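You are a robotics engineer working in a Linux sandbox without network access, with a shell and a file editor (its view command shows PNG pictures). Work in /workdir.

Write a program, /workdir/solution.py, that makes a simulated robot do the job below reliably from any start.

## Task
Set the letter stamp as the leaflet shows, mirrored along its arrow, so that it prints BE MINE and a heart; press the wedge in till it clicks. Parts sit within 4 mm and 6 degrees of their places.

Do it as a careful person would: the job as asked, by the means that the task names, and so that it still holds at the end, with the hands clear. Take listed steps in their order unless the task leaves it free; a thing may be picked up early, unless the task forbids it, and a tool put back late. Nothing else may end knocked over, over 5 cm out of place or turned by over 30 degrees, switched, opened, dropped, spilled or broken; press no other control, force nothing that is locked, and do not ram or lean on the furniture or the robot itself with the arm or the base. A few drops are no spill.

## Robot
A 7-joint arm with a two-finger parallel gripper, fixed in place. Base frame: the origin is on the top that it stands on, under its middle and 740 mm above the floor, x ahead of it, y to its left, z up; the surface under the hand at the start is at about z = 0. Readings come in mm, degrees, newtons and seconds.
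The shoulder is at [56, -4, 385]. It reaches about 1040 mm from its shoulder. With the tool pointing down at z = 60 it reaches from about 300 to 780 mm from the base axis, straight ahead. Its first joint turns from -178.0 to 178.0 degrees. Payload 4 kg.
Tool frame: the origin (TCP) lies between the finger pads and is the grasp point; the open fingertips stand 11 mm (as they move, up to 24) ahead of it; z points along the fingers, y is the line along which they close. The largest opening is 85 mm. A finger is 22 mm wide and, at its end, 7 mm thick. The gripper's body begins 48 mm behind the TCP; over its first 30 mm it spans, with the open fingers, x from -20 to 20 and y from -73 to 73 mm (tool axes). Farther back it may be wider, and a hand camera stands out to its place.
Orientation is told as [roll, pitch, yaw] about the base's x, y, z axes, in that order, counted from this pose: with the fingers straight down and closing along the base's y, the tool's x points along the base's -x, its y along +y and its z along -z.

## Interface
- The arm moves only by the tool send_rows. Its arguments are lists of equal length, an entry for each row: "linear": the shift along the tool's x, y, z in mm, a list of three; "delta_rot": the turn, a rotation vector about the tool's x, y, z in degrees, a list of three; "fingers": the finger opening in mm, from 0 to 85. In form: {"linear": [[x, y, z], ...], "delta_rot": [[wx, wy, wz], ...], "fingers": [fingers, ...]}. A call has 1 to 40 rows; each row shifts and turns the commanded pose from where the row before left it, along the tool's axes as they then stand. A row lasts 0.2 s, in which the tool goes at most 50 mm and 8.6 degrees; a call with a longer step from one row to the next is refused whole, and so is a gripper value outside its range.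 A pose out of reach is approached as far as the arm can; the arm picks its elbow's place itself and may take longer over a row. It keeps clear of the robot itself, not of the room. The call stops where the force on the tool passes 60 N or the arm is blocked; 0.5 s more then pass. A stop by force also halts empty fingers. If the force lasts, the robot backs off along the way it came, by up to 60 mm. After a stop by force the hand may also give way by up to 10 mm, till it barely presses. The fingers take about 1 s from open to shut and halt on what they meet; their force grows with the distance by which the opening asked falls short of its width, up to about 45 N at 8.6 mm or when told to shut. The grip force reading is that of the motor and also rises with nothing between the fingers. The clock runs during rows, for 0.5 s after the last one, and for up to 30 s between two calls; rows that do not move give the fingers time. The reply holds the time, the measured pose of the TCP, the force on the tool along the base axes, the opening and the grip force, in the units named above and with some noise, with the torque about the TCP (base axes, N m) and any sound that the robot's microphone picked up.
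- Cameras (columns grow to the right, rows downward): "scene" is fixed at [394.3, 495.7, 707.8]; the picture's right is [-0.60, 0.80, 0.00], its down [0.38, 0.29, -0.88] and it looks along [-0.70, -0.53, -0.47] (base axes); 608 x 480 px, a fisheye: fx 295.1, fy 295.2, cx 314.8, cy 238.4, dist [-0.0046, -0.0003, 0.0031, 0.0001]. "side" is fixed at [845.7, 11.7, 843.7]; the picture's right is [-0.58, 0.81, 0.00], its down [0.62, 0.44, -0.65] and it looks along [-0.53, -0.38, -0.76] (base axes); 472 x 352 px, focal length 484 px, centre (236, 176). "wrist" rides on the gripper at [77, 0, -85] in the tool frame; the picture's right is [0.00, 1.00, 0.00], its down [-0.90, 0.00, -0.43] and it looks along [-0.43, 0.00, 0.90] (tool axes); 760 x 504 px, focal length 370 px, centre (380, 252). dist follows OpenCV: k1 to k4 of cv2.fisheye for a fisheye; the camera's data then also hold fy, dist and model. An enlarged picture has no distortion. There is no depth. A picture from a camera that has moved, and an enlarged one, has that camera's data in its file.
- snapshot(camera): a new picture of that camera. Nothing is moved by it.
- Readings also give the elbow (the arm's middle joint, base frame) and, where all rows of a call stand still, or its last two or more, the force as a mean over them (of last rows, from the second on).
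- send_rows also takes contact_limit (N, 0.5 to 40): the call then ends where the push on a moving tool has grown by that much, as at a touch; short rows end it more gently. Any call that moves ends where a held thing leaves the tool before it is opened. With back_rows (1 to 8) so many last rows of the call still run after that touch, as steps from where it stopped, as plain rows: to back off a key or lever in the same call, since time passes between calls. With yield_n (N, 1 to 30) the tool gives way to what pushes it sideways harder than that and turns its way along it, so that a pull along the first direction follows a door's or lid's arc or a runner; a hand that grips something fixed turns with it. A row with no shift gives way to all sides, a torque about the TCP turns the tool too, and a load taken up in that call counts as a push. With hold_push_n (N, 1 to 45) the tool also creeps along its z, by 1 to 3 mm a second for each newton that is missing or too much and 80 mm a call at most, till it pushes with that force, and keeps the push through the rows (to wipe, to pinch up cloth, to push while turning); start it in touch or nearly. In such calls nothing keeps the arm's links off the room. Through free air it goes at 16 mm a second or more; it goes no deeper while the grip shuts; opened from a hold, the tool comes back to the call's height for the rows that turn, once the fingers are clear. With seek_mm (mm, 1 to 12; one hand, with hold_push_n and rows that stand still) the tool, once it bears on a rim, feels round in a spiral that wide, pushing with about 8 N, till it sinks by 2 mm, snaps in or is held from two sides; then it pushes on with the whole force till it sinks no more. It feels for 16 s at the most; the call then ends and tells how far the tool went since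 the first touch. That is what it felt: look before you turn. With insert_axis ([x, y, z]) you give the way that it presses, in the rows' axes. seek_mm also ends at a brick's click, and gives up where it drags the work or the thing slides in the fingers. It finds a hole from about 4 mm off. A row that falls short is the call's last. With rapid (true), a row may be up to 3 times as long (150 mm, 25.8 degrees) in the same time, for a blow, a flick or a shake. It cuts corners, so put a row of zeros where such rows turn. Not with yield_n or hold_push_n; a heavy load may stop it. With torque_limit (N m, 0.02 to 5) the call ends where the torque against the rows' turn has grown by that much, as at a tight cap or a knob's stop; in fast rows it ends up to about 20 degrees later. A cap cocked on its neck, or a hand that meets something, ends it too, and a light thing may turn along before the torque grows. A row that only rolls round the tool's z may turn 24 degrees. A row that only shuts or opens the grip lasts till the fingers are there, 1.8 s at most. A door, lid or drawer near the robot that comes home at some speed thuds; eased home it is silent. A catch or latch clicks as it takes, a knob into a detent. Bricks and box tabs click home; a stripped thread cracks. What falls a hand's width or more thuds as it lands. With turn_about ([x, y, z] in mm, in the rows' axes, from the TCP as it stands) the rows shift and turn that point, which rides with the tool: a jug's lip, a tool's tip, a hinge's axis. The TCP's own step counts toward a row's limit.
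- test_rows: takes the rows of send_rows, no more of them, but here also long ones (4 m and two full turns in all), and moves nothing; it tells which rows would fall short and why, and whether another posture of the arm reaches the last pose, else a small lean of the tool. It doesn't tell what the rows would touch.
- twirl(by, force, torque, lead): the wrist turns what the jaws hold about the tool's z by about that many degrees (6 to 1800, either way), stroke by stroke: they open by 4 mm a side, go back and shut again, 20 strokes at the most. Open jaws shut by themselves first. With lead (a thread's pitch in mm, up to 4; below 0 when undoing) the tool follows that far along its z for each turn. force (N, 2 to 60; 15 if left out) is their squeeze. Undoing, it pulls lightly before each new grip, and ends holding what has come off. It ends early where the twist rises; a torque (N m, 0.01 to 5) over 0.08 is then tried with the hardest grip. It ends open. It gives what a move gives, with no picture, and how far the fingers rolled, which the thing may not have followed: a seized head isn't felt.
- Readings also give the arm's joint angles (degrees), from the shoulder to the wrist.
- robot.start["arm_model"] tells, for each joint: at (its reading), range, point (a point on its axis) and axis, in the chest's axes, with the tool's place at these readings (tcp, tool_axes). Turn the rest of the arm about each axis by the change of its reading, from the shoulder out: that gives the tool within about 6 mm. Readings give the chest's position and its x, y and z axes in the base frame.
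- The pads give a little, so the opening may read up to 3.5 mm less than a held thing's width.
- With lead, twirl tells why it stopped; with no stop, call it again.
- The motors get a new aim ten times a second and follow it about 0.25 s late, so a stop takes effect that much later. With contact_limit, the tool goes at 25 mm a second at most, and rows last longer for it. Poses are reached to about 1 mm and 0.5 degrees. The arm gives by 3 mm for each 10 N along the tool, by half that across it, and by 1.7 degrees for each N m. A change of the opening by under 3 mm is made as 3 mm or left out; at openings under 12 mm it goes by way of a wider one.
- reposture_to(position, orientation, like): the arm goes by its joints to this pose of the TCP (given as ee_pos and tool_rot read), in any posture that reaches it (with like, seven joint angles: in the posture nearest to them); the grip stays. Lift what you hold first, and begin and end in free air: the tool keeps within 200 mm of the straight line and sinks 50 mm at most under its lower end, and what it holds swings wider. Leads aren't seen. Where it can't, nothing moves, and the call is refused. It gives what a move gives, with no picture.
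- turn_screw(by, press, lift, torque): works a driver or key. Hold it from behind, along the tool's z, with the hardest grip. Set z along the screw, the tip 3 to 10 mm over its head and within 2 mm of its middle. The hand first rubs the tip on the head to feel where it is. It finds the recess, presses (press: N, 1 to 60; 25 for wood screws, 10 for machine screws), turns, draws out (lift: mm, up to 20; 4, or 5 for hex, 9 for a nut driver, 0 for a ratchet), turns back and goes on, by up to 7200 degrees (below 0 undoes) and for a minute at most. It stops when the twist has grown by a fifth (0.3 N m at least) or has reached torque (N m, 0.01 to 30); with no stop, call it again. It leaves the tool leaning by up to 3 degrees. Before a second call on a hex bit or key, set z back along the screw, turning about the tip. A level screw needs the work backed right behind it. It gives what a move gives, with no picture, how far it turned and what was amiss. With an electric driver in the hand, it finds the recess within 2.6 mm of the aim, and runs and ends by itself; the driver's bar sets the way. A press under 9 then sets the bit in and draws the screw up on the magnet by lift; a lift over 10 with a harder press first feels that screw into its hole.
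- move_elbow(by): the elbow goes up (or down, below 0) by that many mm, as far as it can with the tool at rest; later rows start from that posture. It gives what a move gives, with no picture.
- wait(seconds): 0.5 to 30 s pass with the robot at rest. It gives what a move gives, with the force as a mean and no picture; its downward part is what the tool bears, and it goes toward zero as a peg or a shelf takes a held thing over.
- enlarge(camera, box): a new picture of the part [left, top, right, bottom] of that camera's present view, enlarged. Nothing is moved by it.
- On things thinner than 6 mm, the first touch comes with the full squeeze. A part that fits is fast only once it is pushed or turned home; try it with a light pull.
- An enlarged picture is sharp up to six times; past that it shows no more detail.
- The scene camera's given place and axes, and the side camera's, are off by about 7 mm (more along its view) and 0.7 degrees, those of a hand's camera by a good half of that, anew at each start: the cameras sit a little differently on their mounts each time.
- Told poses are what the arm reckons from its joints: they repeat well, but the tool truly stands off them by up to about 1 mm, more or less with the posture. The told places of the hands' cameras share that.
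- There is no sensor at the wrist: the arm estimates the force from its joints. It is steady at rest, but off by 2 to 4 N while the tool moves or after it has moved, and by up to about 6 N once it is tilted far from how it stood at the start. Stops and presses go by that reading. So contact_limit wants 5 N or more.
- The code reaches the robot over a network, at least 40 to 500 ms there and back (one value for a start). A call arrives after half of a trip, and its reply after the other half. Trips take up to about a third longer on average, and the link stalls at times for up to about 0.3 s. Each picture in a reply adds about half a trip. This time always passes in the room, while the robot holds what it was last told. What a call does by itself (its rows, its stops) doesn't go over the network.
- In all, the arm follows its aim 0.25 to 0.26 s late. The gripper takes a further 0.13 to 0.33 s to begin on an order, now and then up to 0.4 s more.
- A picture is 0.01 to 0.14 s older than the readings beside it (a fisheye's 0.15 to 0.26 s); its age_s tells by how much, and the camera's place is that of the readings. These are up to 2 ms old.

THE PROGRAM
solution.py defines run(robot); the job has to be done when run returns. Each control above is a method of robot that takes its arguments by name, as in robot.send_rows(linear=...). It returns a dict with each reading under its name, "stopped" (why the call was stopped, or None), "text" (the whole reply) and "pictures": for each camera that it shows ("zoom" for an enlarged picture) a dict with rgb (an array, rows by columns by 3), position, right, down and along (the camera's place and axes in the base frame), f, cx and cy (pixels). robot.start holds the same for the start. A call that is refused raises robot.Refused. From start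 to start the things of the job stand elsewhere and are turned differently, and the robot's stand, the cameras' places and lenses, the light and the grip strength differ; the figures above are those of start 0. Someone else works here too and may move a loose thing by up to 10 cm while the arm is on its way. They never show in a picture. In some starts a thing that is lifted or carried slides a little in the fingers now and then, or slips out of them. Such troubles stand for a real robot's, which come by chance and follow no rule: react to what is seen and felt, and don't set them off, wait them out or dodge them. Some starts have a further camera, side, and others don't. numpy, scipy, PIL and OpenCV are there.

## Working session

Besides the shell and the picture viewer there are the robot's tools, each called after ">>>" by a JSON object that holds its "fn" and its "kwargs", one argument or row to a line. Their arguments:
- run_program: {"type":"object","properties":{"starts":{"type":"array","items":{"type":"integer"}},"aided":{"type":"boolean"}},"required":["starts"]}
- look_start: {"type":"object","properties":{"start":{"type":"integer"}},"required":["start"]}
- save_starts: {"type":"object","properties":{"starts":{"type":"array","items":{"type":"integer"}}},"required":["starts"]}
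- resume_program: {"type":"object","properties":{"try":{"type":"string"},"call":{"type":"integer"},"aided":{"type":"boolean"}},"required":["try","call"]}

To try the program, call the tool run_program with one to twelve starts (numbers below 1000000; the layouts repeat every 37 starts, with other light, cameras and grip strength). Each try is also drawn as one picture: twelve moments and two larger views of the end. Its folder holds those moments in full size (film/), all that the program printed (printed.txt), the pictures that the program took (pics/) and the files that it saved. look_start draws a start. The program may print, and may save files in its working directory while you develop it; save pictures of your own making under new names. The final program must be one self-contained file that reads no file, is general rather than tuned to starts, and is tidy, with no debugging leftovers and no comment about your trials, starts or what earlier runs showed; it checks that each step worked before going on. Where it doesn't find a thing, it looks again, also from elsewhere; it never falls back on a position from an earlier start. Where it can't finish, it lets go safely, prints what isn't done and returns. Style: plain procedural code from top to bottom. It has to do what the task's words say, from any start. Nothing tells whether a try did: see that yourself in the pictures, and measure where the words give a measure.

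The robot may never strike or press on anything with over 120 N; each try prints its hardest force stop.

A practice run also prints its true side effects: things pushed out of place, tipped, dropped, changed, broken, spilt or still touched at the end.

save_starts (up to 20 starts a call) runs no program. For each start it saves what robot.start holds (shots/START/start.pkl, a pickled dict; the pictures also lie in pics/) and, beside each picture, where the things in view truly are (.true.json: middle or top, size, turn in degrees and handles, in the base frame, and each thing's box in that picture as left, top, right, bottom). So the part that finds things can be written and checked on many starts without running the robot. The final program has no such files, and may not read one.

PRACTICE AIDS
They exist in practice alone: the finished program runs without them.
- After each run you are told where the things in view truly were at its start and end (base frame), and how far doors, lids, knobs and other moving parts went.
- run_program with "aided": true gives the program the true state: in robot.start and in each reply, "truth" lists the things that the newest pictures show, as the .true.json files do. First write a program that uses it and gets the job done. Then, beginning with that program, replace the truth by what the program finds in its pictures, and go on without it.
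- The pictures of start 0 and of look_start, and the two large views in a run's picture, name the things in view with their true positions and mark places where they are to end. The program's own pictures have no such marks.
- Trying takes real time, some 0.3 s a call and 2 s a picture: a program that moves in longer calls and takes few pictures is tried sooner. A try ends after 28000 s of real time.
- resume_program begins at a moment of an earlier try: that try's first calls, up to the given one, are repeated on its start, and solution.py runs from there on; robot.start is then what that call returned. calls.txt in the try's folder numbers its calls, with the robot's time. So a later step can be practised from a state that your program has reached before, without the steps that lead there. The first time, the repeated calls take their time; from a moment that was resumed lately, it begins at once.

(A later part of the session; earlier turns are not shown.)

```bash
cd /workdir && ls && ls src dev runs && wc -l src/* && cat build.sh && cat src/a_things.py src/b_arm.py
```

```text
build.sh
cal.pkl
dev
mont.py
pics
pure.py
rel.pkl
runs
shots
solution.py
src
start0
t1.py
t2.py
t3.py
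t4.py
t5.py
tab.py
dev:
base.py
caltest.py
chk.py
core0.py
data.py
draw.py
grid.py
plans.py
rec.py

runs:
002_start1
004_start0
005_start0
006_start0
007_start21
007_start34
008_start34
009_start34
010_start10
010_start20
010_start3
011_start10
011_start16
011_start21
011_start23
011_start3
011_start31
011_start4
011_start8

src:
a_things.py
b_arm.py
c_see.py
d_parts.py
e_handle.py
h_collect.py
h_log.py
  208 src/a_things.py
  213 src/b_arm.py
  374 src/c_see.py
  286 src/d_parts.py
  416 src/e_handle.py
   42 src/h_collect.py
   73 src/h_log.py
 1612 total
cd /workdir; cat src/a_things.py src/b_arm.py src/c_see.py src/d_parts.py src/e_handle.py > pure.py
if [ "$1" = pure ]; then cp pure.py solution.py; else cat pure.py src/h_log.py > solution.py; fi
python3 -c "import pure"
"""Sets the letter stamp to print BE MINE and a heart, then presses its wedge home.

Poses are 4 x 4 matrices, lengths are in mm and angles in degrees. The holder's frame lies on the
table, with x against its arrow and y toward the leaflet. A part's frame has x across its letter,
y up its letter and z out of its face, so a part that is set has the holder's axes.
"""
import itertools

import cv2
import numpy as np
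from numpy.linalg import inv, norm
from scipy.ndimage import gaussian_filter1d
from scipy.optimize import least_squares
from scipy.spatial.transform import Rotation

# ------------------------------------------------------------------------------------ the things

ORDER = ["B", "E", "spacer", "M", "I", "N", "E", "heart", "wedge"]
SIZES = {"B": (21, 30, 24), "E": (18, 30, 24), "M": (31, 30, 24), "I": (11, 30, 24),
         "N": (24, 30, 24), "heart": (28, 30, 24), "L": (16, 30, 24), "O": (26, 30, 24),
         "spacer": (14, 30, 20), "wedge": (12, 20, 22)}
RELIEF = 2
GLYPHS = {
    "B": [[(-6.8, 9.8), (-8.1, 7.4), (-8.1, 4.8), (-7.1, 2.8), (-5.1, 1.1), (-7.8, -0.6),
           (-8.9, -3.2), (-8.9, -5.9), (-7.8, -8.8), (-6.4, -10.3), (-3.4, -11.4), (9, -11.4),
           (9, -7.5), (6.8, -7.4), (6.8, 7.4), (9, 7.5), (9, 11.4), (-3.1, 11.4), (-4.9, 10.9)],
          [(-4.1, -3), (-2.7, -1.6), (2.3, -1.6), (2.3, -7.3), (-2.7, -7.3), (-4.3, -5.2)],
          [(-3.3, 6.4), (-1.6, 7.4), (2.3, 7.4), (2.3, 2.2), (-2, 2.2), (-3.6, 4.1)]],
    "E": [[(7.3, 11.4), (-6.7, 11.4), (-6.9, 4.8), (-4.3, 4.6), (-3, 7.5), (1.6, 7.5), (1.6, 2.1),
           (-6, 2.1), (-6, -1.8), (1.6, -1.8), (1.6, -7.4), (-3.3, -7.4), (-4.3, -4.4),
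           (-7.2, -4.6), (-6.7, -11.4), (7.3, -11.4), (7.3, -7.5), (5.6, -7.3), (5.6, 7.3),
           (7.3, 7.5)]],
    "M": [[(13.9, 11.4), (7.3, 11.4), (0, -2.6), (-7.3, 11.4), (-13.9, 11.4), (-13.9, 7.5),
           (-11.3, 7.2), (-11.3, -7.2), (-13.6, -7.6), (-13.6, -11.4), (-5, -11.4), (-5, -7.6),
           (-7, -7.2), (-7, 1.4), (-1.2, -9.5), (1.2, -9.5), (7, 1.4), (7, -7.2), (5, -7.6),
           (5, -11.4), (13.6, -11.4), (13.6, -7.6), (11.3, -7.2), (11.3, 7.2), (13.9, 7.5)]],
    "I": [[(4, 11.4), (-4, 11.4), (-4, 7.6), (-2, 7.3), (-2, -7.3), (-4, -7.6), (-4, -11.4),
           (4, -11.4), (4, -7.6), (2, -7.3), (2, 7.3), (4, 7.6)]],
    "N": [[(-10.3, 11.4), (-10.3, 7.6), (-8.3, 7.2), (-8.3, -11.4), (-5.9, -11.4), (4.4, 2.5),
           (4.4, -7.2), (1.9, -7.6), (1.9, -11.4), (9.9, -11.4), (9.9, -7.6), (7.9, -7.2),
           (7.9, 7.2), (10.2, 7.6), (10.2, 11.4), (5.3, 11.4), (-4.4, -1.7), (-4.4, 7.2),
           (-1.8, 7.6), (-1.8, 11.4)]],
    "heart": [[(0, 5.5), (-3.3, 8.9), (-6.5, 10.1), (-9, 9.5), (-11.4, 6.7), (-11.8, 3.7),
               (-10.9, 0.7), (-8.6, -2.5), (0, -11.3), (8.6, -2.5), (10.9, 0.7), (11.8, 3.7),
               (11.4, 6.7), (9, 9.5), (6.5, 10.1), (3.3, 8.9)]],
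    "L": [[(-1, 11.4), (-1, 7.6), (1.2, 7.2), (1.2, -7.3), (-3, -7.3), (-3.5, -3.2), (-6.4, -3.4),
           (-6, -11.4), (6.3, -11.4), (6.3, -7.6), (4.7, -7.2), (4.7, 7.2), (6.3, 7.6),
           (6.3, 11.4)]],
    "O": [[(11.5 * np.cos(a), 11.5 * np.sin(a)) for a in np.radians(range(0, 360, 20))],
          [(6.8 * np.cos(a), -7.4 * np.sin(a)) for a in np.radians(range(0, 360, 30))]],
}
BOARD_X, BOARD_Y, BOARD_TOP = 320, 140, 8
HOLDER_X, HOLDER_Y, HOLDER_TOP = 103.7, 33.2, 25
CHANNEL_X, CHANNEL_Y, CHANNEL_FLOOR = 89.8, 15.5, 14
ARROW = [(89.8, -27.2), (89.8, -22.9), (67.7, -22.9), (67.7, -19.8), (57.2, -25.1), (67.7, -30.3),
         (67.7, -27.2)]
LEAFLET_X, LEAFLET_LENGTH, LEAFLET_LEAN = 210, 297, 63
GREEN = (-0.23, 0.13)

UPPER_ARM, FOREARM, HAND = 420.8, 314.3, 309.5
PAD = 11
CAMERA_PLACE, CAMERA_TILT, CAMERA_F, PICTURE = (77, 0, -85), 25.5, 369.9, (760, 504)


class Setback(Exception):
    """A step did not work; the job goes on from a fresh look."""


class OutOfSight(Setback):
    """The camera cannot be brought to see a place."""


# -------------------------------------------------------------------------------------- geometry

def frame(rotation=np.eye(3), position=(0, 0, 0)):
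    pose = np.eye(4)
    pose[:3, :3], pose[:3, 3] = rotation, position
    return pose


def shift(x=0, y=0, z=0):
    return frame(position=(x, y, z))


def turn(x=0, y=0, z=0):
    return frame(cv2.Rodrigues(np.radians([x, y, z], dtype=float))[0])


def turn_of(pose):
    return Rotation.from_matrix(pose[..., :3, :3]).as_rotvec(degrees=True)


def yaw_of(pose):
    return np.degrees(np.arctan2(pose[1, 0], pose[0, 0]))


def unit(vectors):
    return vectors / np.maximum(norm(vectors, axis=-1, keepdims=True), 1e-9)


def carry(pose, points):
    return np.asarray(points, float) @ pose[:3, :3].T + pose[:3, 3]


def nudged(poses, steps):
    """The poses, shifted and turned about their own origins along the base's axes."""
    result = poses.copy()
    result[..., :3, 3] += steps[..., :3]
    turns = Rotation.from_rotvec(steps[..., 3:], degrees=True).as_matrix()
    result[..., :3, :3] = turns @ poses[..., :3, :3]
    return result


def apart(first, second):
    """The distance and the angle between two poses."""
    between = inv(first) @ second
    cosine = np.clip((np.trace(between) - 2) / 2, -1, 1)
    return norm(between[:3, 3]), np.degrees(np.arccos(cosine))


def box(pose, xs, ys, zs):
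    """A box, as its middle's pose and its half sizes, from its extents in the given frame."""
    extents = np.array([xs, ys, zs], float)
    return pose @ shift(*extents.mean(1)), np.ptp(extents, axis=1) / 2


def stacked(boxes):
    return np.array([pose for pose, _ in boxes]), np.array([half for _, half in boxes])


def clearance(poses, riding, standing):
    """The least gap, up to 30, between boxes that ride on any of the poses and standing boxes."""
    own, own_half = stacked(riding)
    own = (np.array(poses)[:, None] @ own).reshape(-1, 4, 4)
    own_half = np.tile(own_half, (len(poses), 1))
    other, other_half = stacked(standing)
    offsets = own[:, None, :3, 3] - other[:, :3, 3]
    outside = np.abs(np.einsum("bji,abj->abi", other[:, :3, :3], offsets)) - other_half
    i, j = np.nonzero(norm(np.maximum(outside, 0), axis=2) < norm(own_half, axis=1)[:, None] + 30)
    first, second = own[i, :3, :3], other[j, :3, :3]
    sides = [first.transpose(0, 2, 1), second.transpose(0, 2, 1)]
    crossed = unit(np.cross(sides[0][:, :, None], sides[1][:, None])).reshape(-1, 9, 3)
    axes = np.concatenate(sides + [crossed], axis=1)
    gaps = (np.abs(axes @ offsets[i, j, :, None]) - np.abs(axes @ first) @ own_half[i, :, None]
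            - np.abs(axes @ second) @ other_half[j, :, None])
    return gaps.max(axis=1).min(initial=30)


def hidden(eye, points, boxes):
    """Tells for each point whether one of the boxes lies between the eye and it."""
    result = np.zeros(len(points), bool)
    for pose, half in boxes:
        start = (eye - pose[:3, 3]) @ pose[:3, :3]
        rays = pose[:3, :3].T @ (points - eye).T + 1e-9
        near, far = (-half - start)[:, None] / rays, (half - start)[:, None] / rays
        enters, leaves = np.minimum(near, far).max(0), np.maximum(near, far).min(0)
        result |= (enters < leaves) & (enters < 1) & (leaves > 0)
    return result


# ---------------------------------------------------------------------------------------- models

def sample_edges(edges, step):
    """Points along edges that are given by their two ends and the normals of their two faces."""
    points, directions, normals = [], [], []
    for start, end, faces in edges:
        span = np.subtract(end, start)
        count = max(1, round(norm(span) / step))
        for share in (np.arange(count) + 0.5) / count:
            points.append(start + span * (0.05 + 0.9 * share))
            directions.append(unit(span))
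            normals.append(faces)
    return {"points": np.array(points), "directions": np.array(directions),
            "normals": np.array(normals, float)}


def outline(corners, z):
    """The edges of a level figure."""
    return [((*corners[i - 1], z), (*corner, z), [(0, 0, 1)] * 2)
            for i, corner in enumerate(corners)]


def solid(levels):
    """The faces and edges of a solid whose sections are rectangles (z, half x, half y)."""
    rings = [[(x, -y, z), (x, y, z), (-x, y, z), (-x, -y, z)] for z, x, y in levels]
    faces = [rings[0][::-1], rings[-1]]
    for low, high in zip(rings, rings[1:]):
        faces += [[low[i - 1], low[i], high[i], high[i - 1]] for i in range(4)]
    shared = {}
    for face in faces:
        normal = unit(np.cross(np.subtract(face[1], face[0]), np.subtract(face[2], face[1])))
        for i in range(4):
            shared.setdefault(tuple(sorted([face[i - 1], face[i]])), []).append(normal)
    edges = [(*ends, normals) for ends, normals in shared.items()]
    return np.array(faces, float), edges


def holder_model():
    bevel = 0.5
    levels = [(z, HOLDER_X, HOLDER_Y) for z in (BOARD_TOP + bevel, HOLDER_TOP - bevel)]
    edges = solid(levels)[1] + outline(ARROW, HOLDER_TOP)
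    for side in (-1, 1):
        clip = [(-CHANNEL_X, 10.6), (-78.9, 10.6), (-78.9, 15.3), (-CHANNEL_X, 15.3)]
        edges += outline([(x, side * y) for x, y in clip], HOLDER_TOP - bevel)
    return sample_edges(edges, 2.5)


HOLDER_EDGES = holder_model()


# --------------------------------------------------------------------------------------- the arm

DOWN = turn(y=180)
CAMERA = shift(*CAMERA_PLACE) @ turn(y=-CAMERA_TILT) @ turn(z=90)


def tip_of(opening):
    """How far the fingertips stand ahead of the TCP."""
    return np.sqrt(57.5 ** 2 - (37 - (85 - np.clip(opening, 0, 85)) / 2) ** 2) - 33


def hand_boxes(opening, narrowest=None, pose=np.eye(4)):
    """The boxes of the hand, with the room that its fingers need to shut to the narrowest."""
    half, tip = opening / 2, tip_of(opening)
    inner = half if narrowest is None else narrowest / 2
    end = max(tip, tip_of(2 * inner))
    boxes = [box(pose, (-20, 20), (-73, 73), (-100, -45)),
             box(pose, (-56, 97), (-17, 17), (-120, -88)),
             box(pose, (35, 80), (-47, 47), (-165, -138)),
             box(pose, (-45, 45), (-45, 45), (-HAND - 45, -100))]
    for side in (-1, 1):
        for x, y, z in [(PAD, (inner, half + 7.5), (tip - 38, end)),
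                        (PAD, (half + 4, half + 14), (tip - 38, tip - 5)),
                        (16, (half + 2, half + 32), (tip - 62, tip - 36)),
                        (20, (10, half + 10), (-60, tip - 45))]:
            boxes.append(box(pose, (-x, x), side * np.array(y), z))
    return boxes


def part_box(kind, pose, margin=0):
    return pose, np.array(SIZES[kind]) / 2 + margin


def holder_boxes(pose, margin=0):
    x, y, z = HOLDER_X + margin, HOLDER_Y + margin, (0, HOLDER_TOP + margin)
    boxes = [box(pose, (-x, x), (-y, y), (0, CHANNEL_FLOOR))]
    for side in (-1, 1):
        boxes.append(box(pose, (-x, x), (side * CHANNEL_Y, side * y), z))
        boxes.append(box(pose, (side * CHANNEL_X, side * x), (-y, y), z))
    return boxes


def tall_boxes(job):
    """The robot's own stand and, once they are found, the leaflet and the wall behind it."""
    base = np.eye(4)
    boxes = [box(base, (-100, 148), (-155, 235), (0, 108)),
             box(base, (0, 120), (-60, 60), (0, 450)),
             box(base, (-90, -20), (137, 207), (0, 1200))]
    if "leaflet" in job:
        sheet = job["leaflet"] @ turn(x=LEAFLET_LEAN)
        width = job["leaflet_width"]
        boxes.append(box(sheet, (-width, width), (-5, LEAFLET_LENGTH + 7), (-60, 4)))
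        boxes.append(box(job["leaflet"], (-width, width), (60, 160), (0, 120)))
        boxes.append(box(job["leaflet"], (-900, 900), (170, 400), (0, 1200)))
    return boxes


def board_box(job, margin=0, bottom=0):
    x, y = BOARD_X + margin, BOARD_Y + margin
    return box(job["board"], (-x, x), (-y, y), (bottom, BOARD_TOP))


def room_boxes(job, without=None):
    """Everything that the hand has to keep off; till the holder is found, all that is low."""
    level = 0 if "holder" in job else 270
    boxes = tall_boxes(job) + [box(np.eye(4), (-2000, 2000), (-2000, 2000), (-100, level))]
    if "holder" in job:
        boxes += [board_box(job)] + holder_boxes(job["holder"])
    return boxes + [part_box(part["kind"], part["pose"], 1)
                    for part in job["parts"] if part is not without]


def joints_for(job, pose):
    """The joint angles for a pose of the tool, with the elbow up; None if it is out of reach."""
    wrist = pose[:3, 3] - HAND * pose[:3, 2] - job["shoulder"]
    span, out = norm(wrist), norm(wrist[:2])
    if not 265 < span < 721 or out < 130:
        return None
    elbow = np.arccos((span ** 2 - UPPER_ARM ** 2 - FOREARM ** 2) / (2 * UPPER_ARM * FOREARM))
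    lift = np.arctan2(out, wrist[2]) - np.arctan2(FOREARM * np.sin(elbow),
                                                  UPPER_ARM + FOREARM * np.cos(elbow))
    swing, lift, elbow = np.degrees([np.arctan2(wrist[1], wrist[0]), lift, elbow])
    hand = turn(y=-lift - elbow) @ turn(z=-swing) @ pose
    twist, bend, roll = np.degrees([np.arctan2(-hand[1, 2], hand[0, 2]),
                                    np.arccos(np.clip(hand[2, 2], -1, 1)),
                                    np.arctan2(hand[2, 1], hand[2, 0])])
    if not 14 < bend < 110 or abs(twist) > 125:
        return None
    return np.array([swing, lift, 0, elbow, twist, bend, roll])


def reachable(job, poses):
    for pose in poses:
        joints = joints_for(job, pose)
        if joints is None or abs(joints[6]) > 160:
            return False
    return True


def take_reading(job, reply):
    rotation = Rotation.from_euler("xyz", reply["tool_rot"], degrees=True).as_matrix()
    job["reply"], job["tool"] = reply, frame(rotation @ DOWN[:3, :3], reply["ee_pos"])


def send(job, poses, step=40, rest=2, **options):
    """Leads the commanded pose through the poses; returns why it stopped short, or None."""
    rows, aim = [], job["aim"]
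    for pose in poses:
        distance, angle = apart(aim, pose)
        count = int(max(distance / step, angle / 8)) + 1
        stride, twist = (pose[:3, 3] - aim[:3, 3]) / count, turn_of(inv(aim) @ pose) / count
        for _ in range(count):
            along = stride @ aim[:3, :3]
            aim = aim @ shift(*along) @ turn(*twist)
            rows.append((along.tolist(), twist.tolist(), aim))
    rows += [([0, 0, 0], [0, 0, 0], aim)] * rest
    for first in range(0, len(rows), 40):
        linear, twists, aims = zip(*rows[first:first + 40])
        reply = job["robot"].send_rows(linear=list(linear), delta_rot=list(twists),
                                       fingers=[job["fingers"]] * len(linear), **options)
        take_reading(job, reply)
        job["aim"] = aims[-1]
        distance, angle = apart(job["aim"], job["tool"])
        if reply["stopped"] or distance > 6 or angle > 4:
            job["aim"] = job["tool"]
            check_hold(job)
            return reply["stopped"] or "the arm fell short of its aim"
    check_hold(job)
    return None


def check_hold(job):
    """Notices a part that has left the fingers."""
    part = job["held"]
    if part and job["reply"]["opening"] < part["width"] - 6:
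        job["held"] = None
        job["doubts"].append(carry(job["tool"], part["in_hand"][:3, 3]) * (1, 1, 0))
        raise Setback(f"the {part['kind']} slipped out of the fingers")


def glide(job, poses, **options):
    """Like send, where nothing should be met."""
    stopped = send(job, poses, **options)
    if stopped:
        raise Setback(stopped)


def set_fingers(job, opening):
    if opening != job["fingers"]:
        job["fingers"] = opening
        send(job, [], rest=1)
        send(job, [], rest=2)


def trim(job, goal):
    """Takes out what is left between the tool's measured pose and the goal."""
    for _ in range(2):
        distance, angle = apart(job["tool"], goal)
        if distance > 0.3 or angle > 0.25:
            send(job, [job["aim"] @ inv(job["tool"]) @ goal])


def curve(start, goal, long_way, bulge, power):
    """Poses from start to goal that bulge out of the straight line and turn early or late."""
    between = goal[:3, :3] @ start[:3, :3].T
    spin = np.degrees(np.arctan2(between[1, 0] - between[0, 1], between[0, 0] + between[1, 1]))
    spin -= np.copysign(360, spin) * long_way
    lean = turn_of(inv(start) @ turn(z=-spin) @ goal)
    stride = goal[:3, 3] - start[:3, 3]
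    count = int(max((norm(stride) + 2 * norm(bulge)) / 30, (abs(spin) + norm(lean)) / 7)) + 1
    poses = []
    for share in np.arange(1, count + 1) / count:
        pose = turn(z=spin * share ** power) @ start @ turn(*lean * share ** power)
        pose[:3, 3] = start[:3, 3] + stride * share + bulge * np.sin(np.pi * share)
        poses.append(pose)
    return poses


def followable(job, poses):
    """Tells whether the arm can go through the poses without running into a joint's end."""
    joints = [joints_for(job, pose) for pose in poses]
    if any(angles is None for angles in joints):
        return False
    rolls = [job["reply"]["joint angles"][6]] + [angles[6] for angles in joints]
    rolls = np.abs(np.unwrap(rolls, period=360))
    return rolls[-1] < 180 and rolls.max() <= max(168, rolls[1] + 10)


def route(job, goal):
    """A clear way from the present pose to the goal, or None."""
    start, room = job["aim"], room_boxes(job)
    riding = hand_boxes(job["reply"]["opening"])
    if job["held"]:
        riding.append(part_box(job["held"]["kind"], job["held"]["in_hand"]))
    wanted = min(10, clearance([start, goal], riding, room) - 0.5)
    for attempt in range(240):
        bulge = job["random"].normal(size=3) * min(attempt // 2 * 4, 130)
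        bulge[2] = min(abs(bulge[2]), max(0, 330 - max(start[2, 3], goal[2, 3])))
        power = 1 if attempt < 20 else job["random"].uniform(0.6, 2.5)
        poses = curve(start, goal, attempt % 2, bulge, power)
        if followable(job, poses) and clearance(poses, riding, room) > wanted:
            return poses
    return None


def travel(job, goal):
    """Takes the tool to a pose through free air."""
    poses = route(job, goal)
    if poses is None:
        raise Setback("there is no clear way for the hand")
    glide(job, poses)
```

```bash
cd /workdir && cat src/e_handle.py src/h_log.py
```

```text
# ------------------------------------------------------------------------------ planning the grips

APPROACH = 48
CARRY_HEIGHT = 52


def twins(kind):
    """The turns that leave a part looking the same."""
    turns = [turn()]
    if kind in ("I", "spacer", "wedge"):
        turns.append(turn(z=180))
    if kind == "spacer":
        turns += [turn(x=180), turn(y=180)]
    return turns


def turns_to_go(kind, pose):
    """How many quarter turns a part is from standing face up."""
    upward = abs(pose[2, 2]) if kind == "spacer" else pose[2, 2]
    return 0 if upward > 0.7 else 1 if upward > -0.7 else 2


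def place_of(job, index):
    """Where a part belongs, with the row pushed up against the holder's start."""
    width, _, height = SIZES[ORDER[index]]
    free = CHANNEL_X - sum(SIZES[kind][0] for kind in ORDER[:index])
    x = (free - CHANNEL_X) / 2 if ORDER[index] == "wedge" else free - width / 2
    return job["holder"] @ shift(x, 0, CHANNEL_FLOOR + height / 2)


def offset_from(place, part):
    """The part's pose as seen from a place, by the twin that suits it best."""
    return min((inv(place) @ part["pose"] @ twin for twin in twins(part["kind"])),
               key=lambda offset: apart(np.eye(4), offset)[1])


def row_of(job):
    """The parts that sit in their places, from the first one on."""
    row = []
    for index, kind in enumerate(ORDER):
        for part in job["parts"]:
            offset = offset_from(place_of(job, index), part)
            low = offset[2, 3] < (9 if kind == "wedge" else 1.5)
            if (part["kind"] == kind and low and norm(offset[:2, 3]) < 3.6
                    and apart(np.eye(4), offset)[1] < 5):
                row.append(part)
                break
        else:
            break
    return row


def lifted(kind, pose):
    """The shift that raises a part to the height at which it is carried."""
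    return shift(z=max(15, rested(kind, pose, CARRY_HEIGHT)[2, 3] - pose[2, 3]))


def opening_for(job, part, pose, grip, width, least=1.2):
    """The opening with which the hand can come to a grip on a part at this pose, or None."""
    tool = pose @ grip
    way = [tool @ shift(z=-back) for back in (0, 12, 30, APPROACH)]
    way.append(lifted(part["kind"], pose) @ tool)
    if not reachable(job, way):
        return None
    room = room_boxes(job, part)
    for opening in (width + 16, width + 10, width + 6):
        if clearance(way, hand_boxes(opening, width - 2), room) > least:
            return opening
    return None


def setting_plan(job, part, pose):
    """A grip from which the part can go straight into the holder, or None.

    The fingertips end above the rails, and the pads keep back from the part that is set before.
    """
    kind = part["kind"]
    length, width, height = SIZES[kind]
    tip = HOLDER_TOP + 2 - CHANNEL_FLOOR - height / 2
    middle = shift(min(0, length / 2 - PAD - 1), 0, tip + tip_of(width - 1))
    options = []
    for twin, spin in itertools.product(twins(kind), (0, 180)):
        held = middle @ turn(z=spin) @ DOWN
        if (pose @ twin)[2, 2] < 0.7 or not reachable(job, [place_of(job, ORDER.index(kind)) @ held]):
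            continue
        opening = opening_for(job, part, pose, twin @ held, width)
        if opening:
            roll = abs(joints_for(job, pose @ twin @ held)[6])
            options.append((roll / 30 - opening, {"grip": twin @ held, "width": width,
                                                  "opening": opening, "stage": None}))
    return min(options, key=lambda option: option[0])[1] if options else None


def loose_grips(kind, pose):
    """Grips across each level axis of a part, with the way it may be put down; best first."""
    axes, top = np.eye(3), np.abs(pose[2, :3]).argmax()
    up = axes[top] * np.sign(pose[2, top])
    options = []
    for axis, sign, tilt in itertools.product({0, 1, 2} - {top}, (1, -1), range(-60, 61, 15)):
        closing, width = axes[axis] * sign, SIZES[kind][axis]
        along = -carry(turn(*closing * tilt), up)
        hand = frame(np.column_stack([np.cross(closing, along), closing, along]))
        for roll in (0, 90, -90):
            if abs(tilt - roll) > 60:
                continue
            new_up = carry(turn(*closing * roll), up)
            rest = frame(np.array([np.cross(closing, new_up), closing, new_up]))
            for depth, side in itertools.product((6, 3, 0, -3), (0, -2, 2, -5, 5)):
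                grip = hand @ shift(side, 0, depth - tip_of(width - 1))
                cost = (10 * turns_to_go(kind, rest) - 0.2 * depth + 0.1 * abs(side)
                        + (tilt / 45) ** 2 + ((tilt - roll) / 45) ** 2 + 0.4 * (axis != 1))
                options.append((cost, grip, width, rest))
    return [option[1:] for option in sorted(options, key=lambda option: option[0])]


def usable_grips(job, part, pose, most):
    """Those loose grips that work here and leave the part within so many turns of face up."""
    kind, floor = part["kind"], [box(np.eye(4), (-500, 500), (-500, 500), (-50, 0))]
    for grip, width, rest in loose_grips(kind, pose):
        if turns_to_go(kind, rest) > most or not reachable(job, [pose @ grip]):
            continue
        rest = rested(kind, rest, 0)
        if clearance([rest @ grip], hand_boxes(width + 10, width - 2), floor) > 1.4:
            opening = opening_for(job, part, pose, grip, width, 1.4)
            if opening:
                yield {"grip": grip, "width": width, "opening": opening, "rest": rest}


def free_spots(job, part, near):
    """Places on the board with room all round and in easy reach, the handiest first."""
    others = tall_boxes(job) + holder_boxes(job["holder"]) + screens_for(job, part)
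    others += [box(shift(*point), *[(-15, 15)] * 3) for point in job["blocked"]]
    options = []
    for x, y in itertools.product(range(-270, 271, 18), range(-95, 96, 19)):
        spot = carry(job["board"], (x, y, BOARD_TOP))
        room = clearance([shift(*spot)], [box(np.eye(4), (-20, 20), (-20, 20), (0, 30))], others)
        reach = norm(spot[:2] - job["shoulder"][:2])
        if room > 12:
            options.append((norm(spot - near) + 0.5 * norm(spot - job["holder"][:3, 3]) - 12 * room
                            + 2 * max(0, abs(reach - 500) - 60), spot))
    return [spot for _, spot in sorted(options, key=lambda option: option[0])]


def staging_plan(job, part):
    """A grip and a place to put the part down such that it is then nearer to being set, or None."""
    kind = part["kind"]
    spots = free_spots(job, part, part["pose"][:3, 3])
    for plan in itertools.islice(usable_grips(job, part, part["pose"], 2), 12):
        now = yaw_of(part["pose"] @ plan["grip"] @ turn(z=90) @ DOWN)
        then = yaw_of(plan["rest"] @ plan["grip"] @ turn(z=90) @ DOWN)
        turns = turns_to_go(kind, plan["rest"])
        for spot, spin in itertools.product(spots[:24:3], sorted(range(-160, 181, 20), key=abs)):
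            stage = shift(*spot) @ turn(z=now - then + spin) @ plan["rest"]
            opening = opening_for(job, part, stage, plan["grip"], plan["width"], 1.3)
            if not opening or opening < plan["width"] + 10:
                continue
            if joints_for(job, stage @ plan["grip"])[5] < 25:
                continue
            if (next(usable_grips(job, part, stage, turns - 1), None) if turns
                    else setting_plan(job, part, stage)):
                return dict(plan, stage=stage)
    return None


# -------------------------------------------------------------------------------------- handling

def lower(job, goal, limit=8):
    """Goes on to a pose gently, till it is there or meets something; returns how far it is off."""
    send(job, [job["aim"] @ inv(job["tool"]) @ goal], step=4, contact_limit=limit)
    return apart(job["tool"], goal)[0]


def pick_up(job, part, plan):
    """Takes the part by the planned grip, after a last look at it, and lifts it."""
    kind = part["kind"]
    travel(job, part["pose"] @ plan["grip"] @ shift(z=-APPROACH))
    set_fingers(job, plan["opening"])
    if not refit(job, part, [close_up(job, part["pose"][:3, 3], 30)]):
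        forget(job, part)
        job["doubts"].append(part["pose"][:3, 3])
        raise Setback(f"the {kind} is no longer where it was")
    if take_stock(job, [snapshot(job)], near=part["pose"][:3, 3]):
        return False
    tool = part["pose"] @ plan["grip"]
    glide(job, [tool @ shift(z=-APPROACH + 8)])
    trim(job, tool @ shift(z=-APPROACH + 8))
    forget(job, part)
    job["doubts"].append(part["pose"][:3, 3])
    job["way_out"] = tool @ shift(z=-APPROACH)
    if lower(job, tool) > 3:
        raise Setback(f"the fingers met something on their way to the {kind}")
    trim(job, tool)
    set_fingers(job, max(0, plan["width"] - 12))
    if not plan["width"] - 5.5 < job["reply"]["opening"] < plan["width"] + 4:
        raise Setback(f"the fingers did not get hold of the {kind}")
    job["held"] = dict(part, in_hand=inv(plan["grip"]), width=plan["width"])
    job["way_out"] = None
    glide(job, [lifted(kind, part["pose"]) @ job["aim"]], step=15)
    job["doubts"].pop()
    return True


def look_in_hand(job):
    """Measures how the held part sits in the fingers; tells whether it could be made out."""
    part = job["held"]
    view = close_up(job, carry(job["tool"], part["in_hand"][:3, 3]), 30)
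    hand = [(inv(job["tool"]) @ pose, half) for pose, half in view["hand"]]
    view = dict(view, eye=inv(job["tool"]) @ view["eye"], hand=hand)
    edges, best = MODELS[part["kind"]]["edges"], (None, 0)
    slides = itertools.product((0, -3, 3, -6, 6), (0, 3, -3, 6), (0, -10, 10, -20, 20, -35, 35))
    for x, z, pitch in sorted(slides, key=lambda slide: norm(slide * np.array([1, 1, 0.3]))):
        guess = nudged(part["in_hand"], np.array([x, 0, z, 0, pitch, 0]))
        fit = align(edges, [view], guess, (2.5, 1.5, 1, 0.7, 0.5), (3, 1, 3, 0.1, 10, 0.2))
        best = max(best, fit, key=lambda entry: entry[1])
        if best[1] > 0.62:
            break
    if best[1] > 0.45:
        part["in_hand"] = best[0]
    return best[1] > 0.45


def let_go(job):
    """Opens the fingers a little and draws them back; returns the part as it should now lie."""
    part, job["held"] = job["held"], None
    pose = job["tool"] @ part["in_hand"]
    job["way_out"] = job["aim"] @ shift(z=-APPROACH)
    set_fingers(job, part["width"] + 10)
    glide(job, [job["aim"] @ shift(z=-12)], step=6, rest=0)
    glide(job, [job["way_out"]], step=20)
    job["way_out"] = None
    return {"kind": part["kind"], "pose": pose, "sure": part["sure"]}


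def put_down(job, stage):
    """Puts the held part down at a pose on the board, and looks at how it lies."""
    part = job["held"]
    kind, tool = part["kind"], stage @ inv(part["in_hand"])
    travel(job, lifted(kind, stage) @ tool)
    if look_in_hand(job):
        square = stage @ inv(part["in_hand"])
        if reachable(job, [square]) and apart(square, tool)[1] < 25:
            tool = square
        tool = rested(kind, tool @ part["in_hand"], BOARD_TOP) @ inv(part["in_hand"])
        glide(job, [lifted(kind, stage) @ tool])
    trim(job, lifted(kind, stage) @ tool)
    if lower(job, shift(z=-0.6) @ tool) > 10:
        job["blocked"].append(stage[:3, 3])
        glide(job, [lifted(kind, stage) @ tool], step=15)
        raise Setback(f"something lies where the {kind} was to be put down")
    job["doubts"].append(stage[:3, 3])
    sure = let_go(job)["sure"]
    set_fingers(job, 85)
    count = len(job["parts"])
    examine(job, stage[:3, 3] * (1, 1, 0) + (0, 0, 18), [kind] if sure else list(SIZES))
    if len(job["parts"]) > count:
        job["doubts"].pop()


def put_aside(job):
    """Puts the held part down on a free spot, as it hangs in the fingers."""
    part = job["held"]
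    pose = job["tool"] @ part["in_hand"]
    up = np.abs(pose[2, :3]).argmax()
    lean = np.degrees(np.cross(pose[:3, up] * np.sign(pose[2, up]), (0, 0, 1)))
    hanging = frame(pose[:3, :3])
    for spot, share, spin in itertools.product(free_spots(job, None, pose[:3, 3]), (1, 0), (0, 60, -60)):
        stage = rested(part["kind"], shift(*spot) @ turn(z=spin) @ turn(*lean * share) @ hanging, BOARD_TOP)
        if opening_for(job, part, stage, inv(part["in_hand"]), part["width"], 0.1):
            put_down(job, stage)
            return
    raise Setback("there is no free spot on the board")


def move_holder(job, pose):
    """Takes note of a new pose of the holder, and of the parts in it."""
    for part in row_of(job):
        part["pose"] = pose @ inv(job["holder"]) @ part["pose"]
    job["holder"] = pose


def track_holder(job):
    """Corrects the holder's pose by a view from where the hand stands."""
    view = snapshot(job)
    view["screens"] = screens_for(job)
    if job["held"]:
        view["screens"].append(part_box(job["held"]["kind"], job["tool"] @ job["held"]["in_hand"], 3))
    pose, found = align(HOLDER_EDGES, [view], job["holder"], (3, 2, 1.5, 1, 0.8),
                        (1, 1, 0.01, 0.01, 0.01, 1))
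    if found < 0.5:
        job["holder_lost"] = True
        raise Setback("the holder is no longer where it was")
    move_holder(job, pose)


def insert(job, index):
    """Lowers the held part into the holder a little short of the row, and slides it up to it."""
    part = job["held"]
    kind, height = part["kind"], CARRY_HEIGHT - CHANNEL_FLOOR
    twin = min(twins(kind), key=lambda twin: apart(part["in_hand"] @ twin, part["upright"])[1])
    part["in_hand"] = part["in_hand"] @ twin
    gap = {"heart": 1.5, "wedge": 0}.get(kind, 2.5)
    travel(job, place_of(job, index) @ shift(-gap, 0, height) @ inv(part["in_hand"]))
    for _ in range(3):
        track_holder(job)
        seen = look_in_hand(job)
        distance, angle = apart(part["in_hand"], part["upright"])
        if not seen or distance > 5 or angle > 12:
            raise Setback(f"the {kind} has slid in the fingers")
        place = place_of(job, index)
        if index and kind != "wedge":
            place = place @ shift(min(0, offset_from(place_of(job, index - 1), row_of(job)[index - 1])[0, 3]))
        tool = place @ shift(-gap) @ inv(part["in_hand"])
        glide(job, [shift(z=height - 10) @ tool])
        trim(job, shift(z=height - 10) @ tool)
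        if kind == "wedge":
            press_held(job, tool)
            break
        if lower(job, tool) < 2.5:
            send(job, [shift(*place[:3, 0] * (gap + 0.8)) @ job["aim"]], step=1, contact_limit=6)
            break
        glide(job, [shift(z=height) @ tool], step=15)
    else:
        raise Setback(f"the {kind} does not go into the holder")
    part = let_go(job)
    part["pose"] = place
    job["doubts"].append(place[:3, 3])
    if not refit(job, part, [close_up(job, place[:3, 3], 30)]):
        raise Setback(f"the {kind} does not sit in its place")
    job["doubts"].pop()
    job["parts"].append(part)


def press_held(job, tool):
    lower(job, tool, 8)
    print("touch", (inv(tool) @ job["tool"])[:3, 3].round(1), job["reply"]["text"][-300:])
    lower(job, shift(z=-4) @ tool, 30)
    print("press", (inv(tool) @ job["tool"])[:3, 3].round(1), job["reply"]["text"][-600:])


# --------------------------------------------------------------------------------------- the job

def seek(job, kind):
    """A loose part of this kind, or else one whose letter could not be read."""
    for _ in range(3):
        row = row_of(job)
        loose = [part for part in job["parts"] if not any(part is other for other in row)]
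        found = [part for part in loose if part["kind"] == kind]
        if kind in GLYPHS:
            found += [part for part in loose if not part["sure"]]
        if found:
            return min(found, key=lambda part: (part["kind"] != kind, not part["sure"],
                                                turns_to_go(kind, part["pose"])))
        job["examined"] = []
        set_fingers(job, 85)
        take_stock(job, overview(job))
    raise Setback(f"the {kind} is not to be found")


def set_next_part(job):
    """Brings the next part of the row one move nearer to its place."""
    index = len(row_of(job))
    part = seek(job, ORDER[index])
    if len(row_of(job)) != index:
        return
    plan = part["sure"] and setting_plan(job, part, part["pose"]) or staging_plan(job, part)
    if not plan:
        forget(job, part)
        raise Setback(f"there is no way to take hold of the {part['kind']}")
    if not pick_up(job, part, plan):
        return
    if plan["stage"] is None:
        job["held"]["upright"] = min((inv(plan["grip"]) @ twin for twin in twins(part["kind"])),
                                     key=lambda pose: (round(pose[2, 2]), -round(pose[0, 3] * pose[0, 0], 1)))
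        insert(job, index)
    else:
        put_down(job, plan["stage"])


def tidy_up(job):
    """After a setback: frees the hand, and looks again at all that is in doubt."""
    if job["way_out"] is not None:
        set_fingers(job, max(job["fingers"], round(job["reply"]["opening"]) + 8))
        way_out, job["way_out"] = job["way_out"], None
        send(job, [way_out], step=10)
    if job["aim"][2, 3] < 75:
        send(job, [shift(z=75 - job["aim"][2, 3]) @ job["aim"]], step=15)
    if job["held"]:
        put_aside(job)
    while job["doubts"]:
        look_round(job, job["doubts"].pop())


def start_job(robot):
    start = robot.start
    arm = np.array(start["arm_model"]["point"]) @ start["chest axes"] + start["chest position"]
    job = {"robot": robot, "shoulder": np.array([*arm[0, :2], arm[1, 2]]), "fingers": 85,
           "mount": np.eye(4), "balance": np.zeros(3, np.float32), "random": np.random.default_rng(),
           "parts": [], "held": None, "way_out": None, "examined": [], "doubts": [], "blocked": []}
    take_reading(job, start)
    job["aim"] = job["tool"]
    return job


def run(robot):
    job = start_job(robot)
    take_stock(job, find_bearings(job))
    for _ in range(40):
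        try:
            tidy_up(job)
            if len(row_of(job)) == len(ORDER):
                break
            set_next_part(job)
        except Setback as setback:
            print("Setback:", setback)


import pickle, time, traceback, functools
LOGF = open('log.txt', 'w'); JOB = {}; VIEWS = []; NCALL = [0]; DEPTH = [0]
np.set_printoptions(precision=1, suppress=True, linewidth=200)
def log(*a):
    print('%6.1f #%d' % (JOB['job']['reply']['time_s'] if JOB else 0, NCALL[0]), ' ' * DEPTH[0], *a, file=LOGF, flush=True)
def P(T):
    H = JOB['job'].get('holder', np.eye(4)); L = inv(H) @ T
    return '%s y%.1f t%.1f' % (L[:3, 3], yaw_of(L), np.degrees(np.arccos(np.clip(L[2, 2], -1, 1))))
def brief(x):
    if isinstance(x, dict):
        if 'robot' in x or 'logs' in x: return ''
        if 'kind' in x: return '%s@%s%s' % (x['kind'], P(x['pose']), ' f%.2f c%d m%.2f' % (x['found'], x['cover'], x['merit']) if 'merit' in x else '')
        if 'grip' in x: return 'plan w%d o%d stage %s' % (x['width'], x['opening'], x['stage'] is not None and P(x['stage']))
    if isinstance(x, np.ndarray) and x.shape == (4, 4): return P(x)
    if isinstance(x, np.ndarray) and x.shape == (3,): return str(carry(inv(JOB['job'].get('holder', np.eye(4))), x))
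    if isinstance(x, (list, tuple)): return '[' + ' | '.join(brief(y) for y in x[:3] if not isinstance(y, str)) + ']'
    return '%.2f' % x if isinstance(x, float) else str(x)
def trace(name, enter=False, after=None):
    f = globals()[name]
    def g(*a, **k):
        if enter: log('>', name, *[brief(x) for x in a]); DEPTH[0] += 1
        try: r = f(*a, **k)
        except Exception as e:
            if enter: log('!', name, e)
            raise
        finally: DEPTH[0] -= enter
        if after: log(name, after(r, *a))
        elif not enter: log(name, brief(r))
        return r
    globals()[name] = g
for n in 'examine pick_up put_down put_aside insert look_round overview'.split(): trace(n, True)
for n in 'recognise staging_plan strange_spots'.split(): trace(n)
LAST = [0]; _align = align
def align(*a):
    r = _align(*a); LAST[0] = r[1]; return r
trace('refit', after=lambda r, job, part, *a: '%s %s %.2f' % (r, brief(part), LAST[0]))
trace('fit_holder', after=lambda r, *a: '%.2f' % r[1])
trace('lower', after=lambda r, job, *a: '%.1f %s %s' % (r, job['reply']['wrist_force'], job['reply']['stopped']))
_lih = look_in_hand
def look_in_hand(job):
    b = job['held']['in_hand']; r = _lih(job); a = job['held']['in_hand']
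    log('in hand', r, a[:3, 3] - b[:3, 3], turn_of(a @ inv(b)), '%.2f' % LAST[0], job['reply']['opening']); return r
_mh = move_holder
def move_holder(job, pose):
    log('holder', P(pose), '%.2f' % LAST[0]); _mh(job, pose)
_mv = make_view
def make_view(job, picture):
    v = _mv(job, picture)
    VIEWS.append({k: x for k, x in v.items() if k != 'logs'} | {'balance': job['balance'].copy(), 'call': NCALL[0], 'tool': job['tool'], 'state': pickle.dumps({k: v for k, v in job.items() if k not in ('robot', 'reply')}), 'reply': {k: v for k, v in job['reply'].items() if k != 'pictures'}})
    return v
TRUTH = {}
class Spy:
    def __init__(s, r): s.r = r; s.start = r.start; s.Refused = r.Refused
    def __getattr__(s, n):
        def f(**k):
            NCALL[0] += 1; r = getattr(s.r, n)(**k)
            if r.get('stopped'): log('STOP', r['stopped'], r['wrist_force'], r['opening'])
            extra = [l for l in r['text'].split('\n') if any(w in l.lower() for w in ('sound', 'click', 'thud', 'short', 'heard'))]
            if extra: log('TEXT', extra)
            return r
        return f
_sj = start_job
def start_job(robot):
    JOB['job'] = _sj(Spy(robot)); return JOB['job']
_run = run
def run(robot):
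    t0 = time.process_time()
    try: _run(robot)
    except Exception: print(traceback.format_exc()[-700:]); log(traceback.format_exc())
    job = JOB['job']; print('row', len(row_of(job)) if 'holder' in job else None, 'cpu', round(time.process_time() - t0))
    pickle.dump({'views': VIEWS, 'job': {k: v for k, v in job.items() if k != 'robot'}}, open('out.pkl', 'wb'))
```

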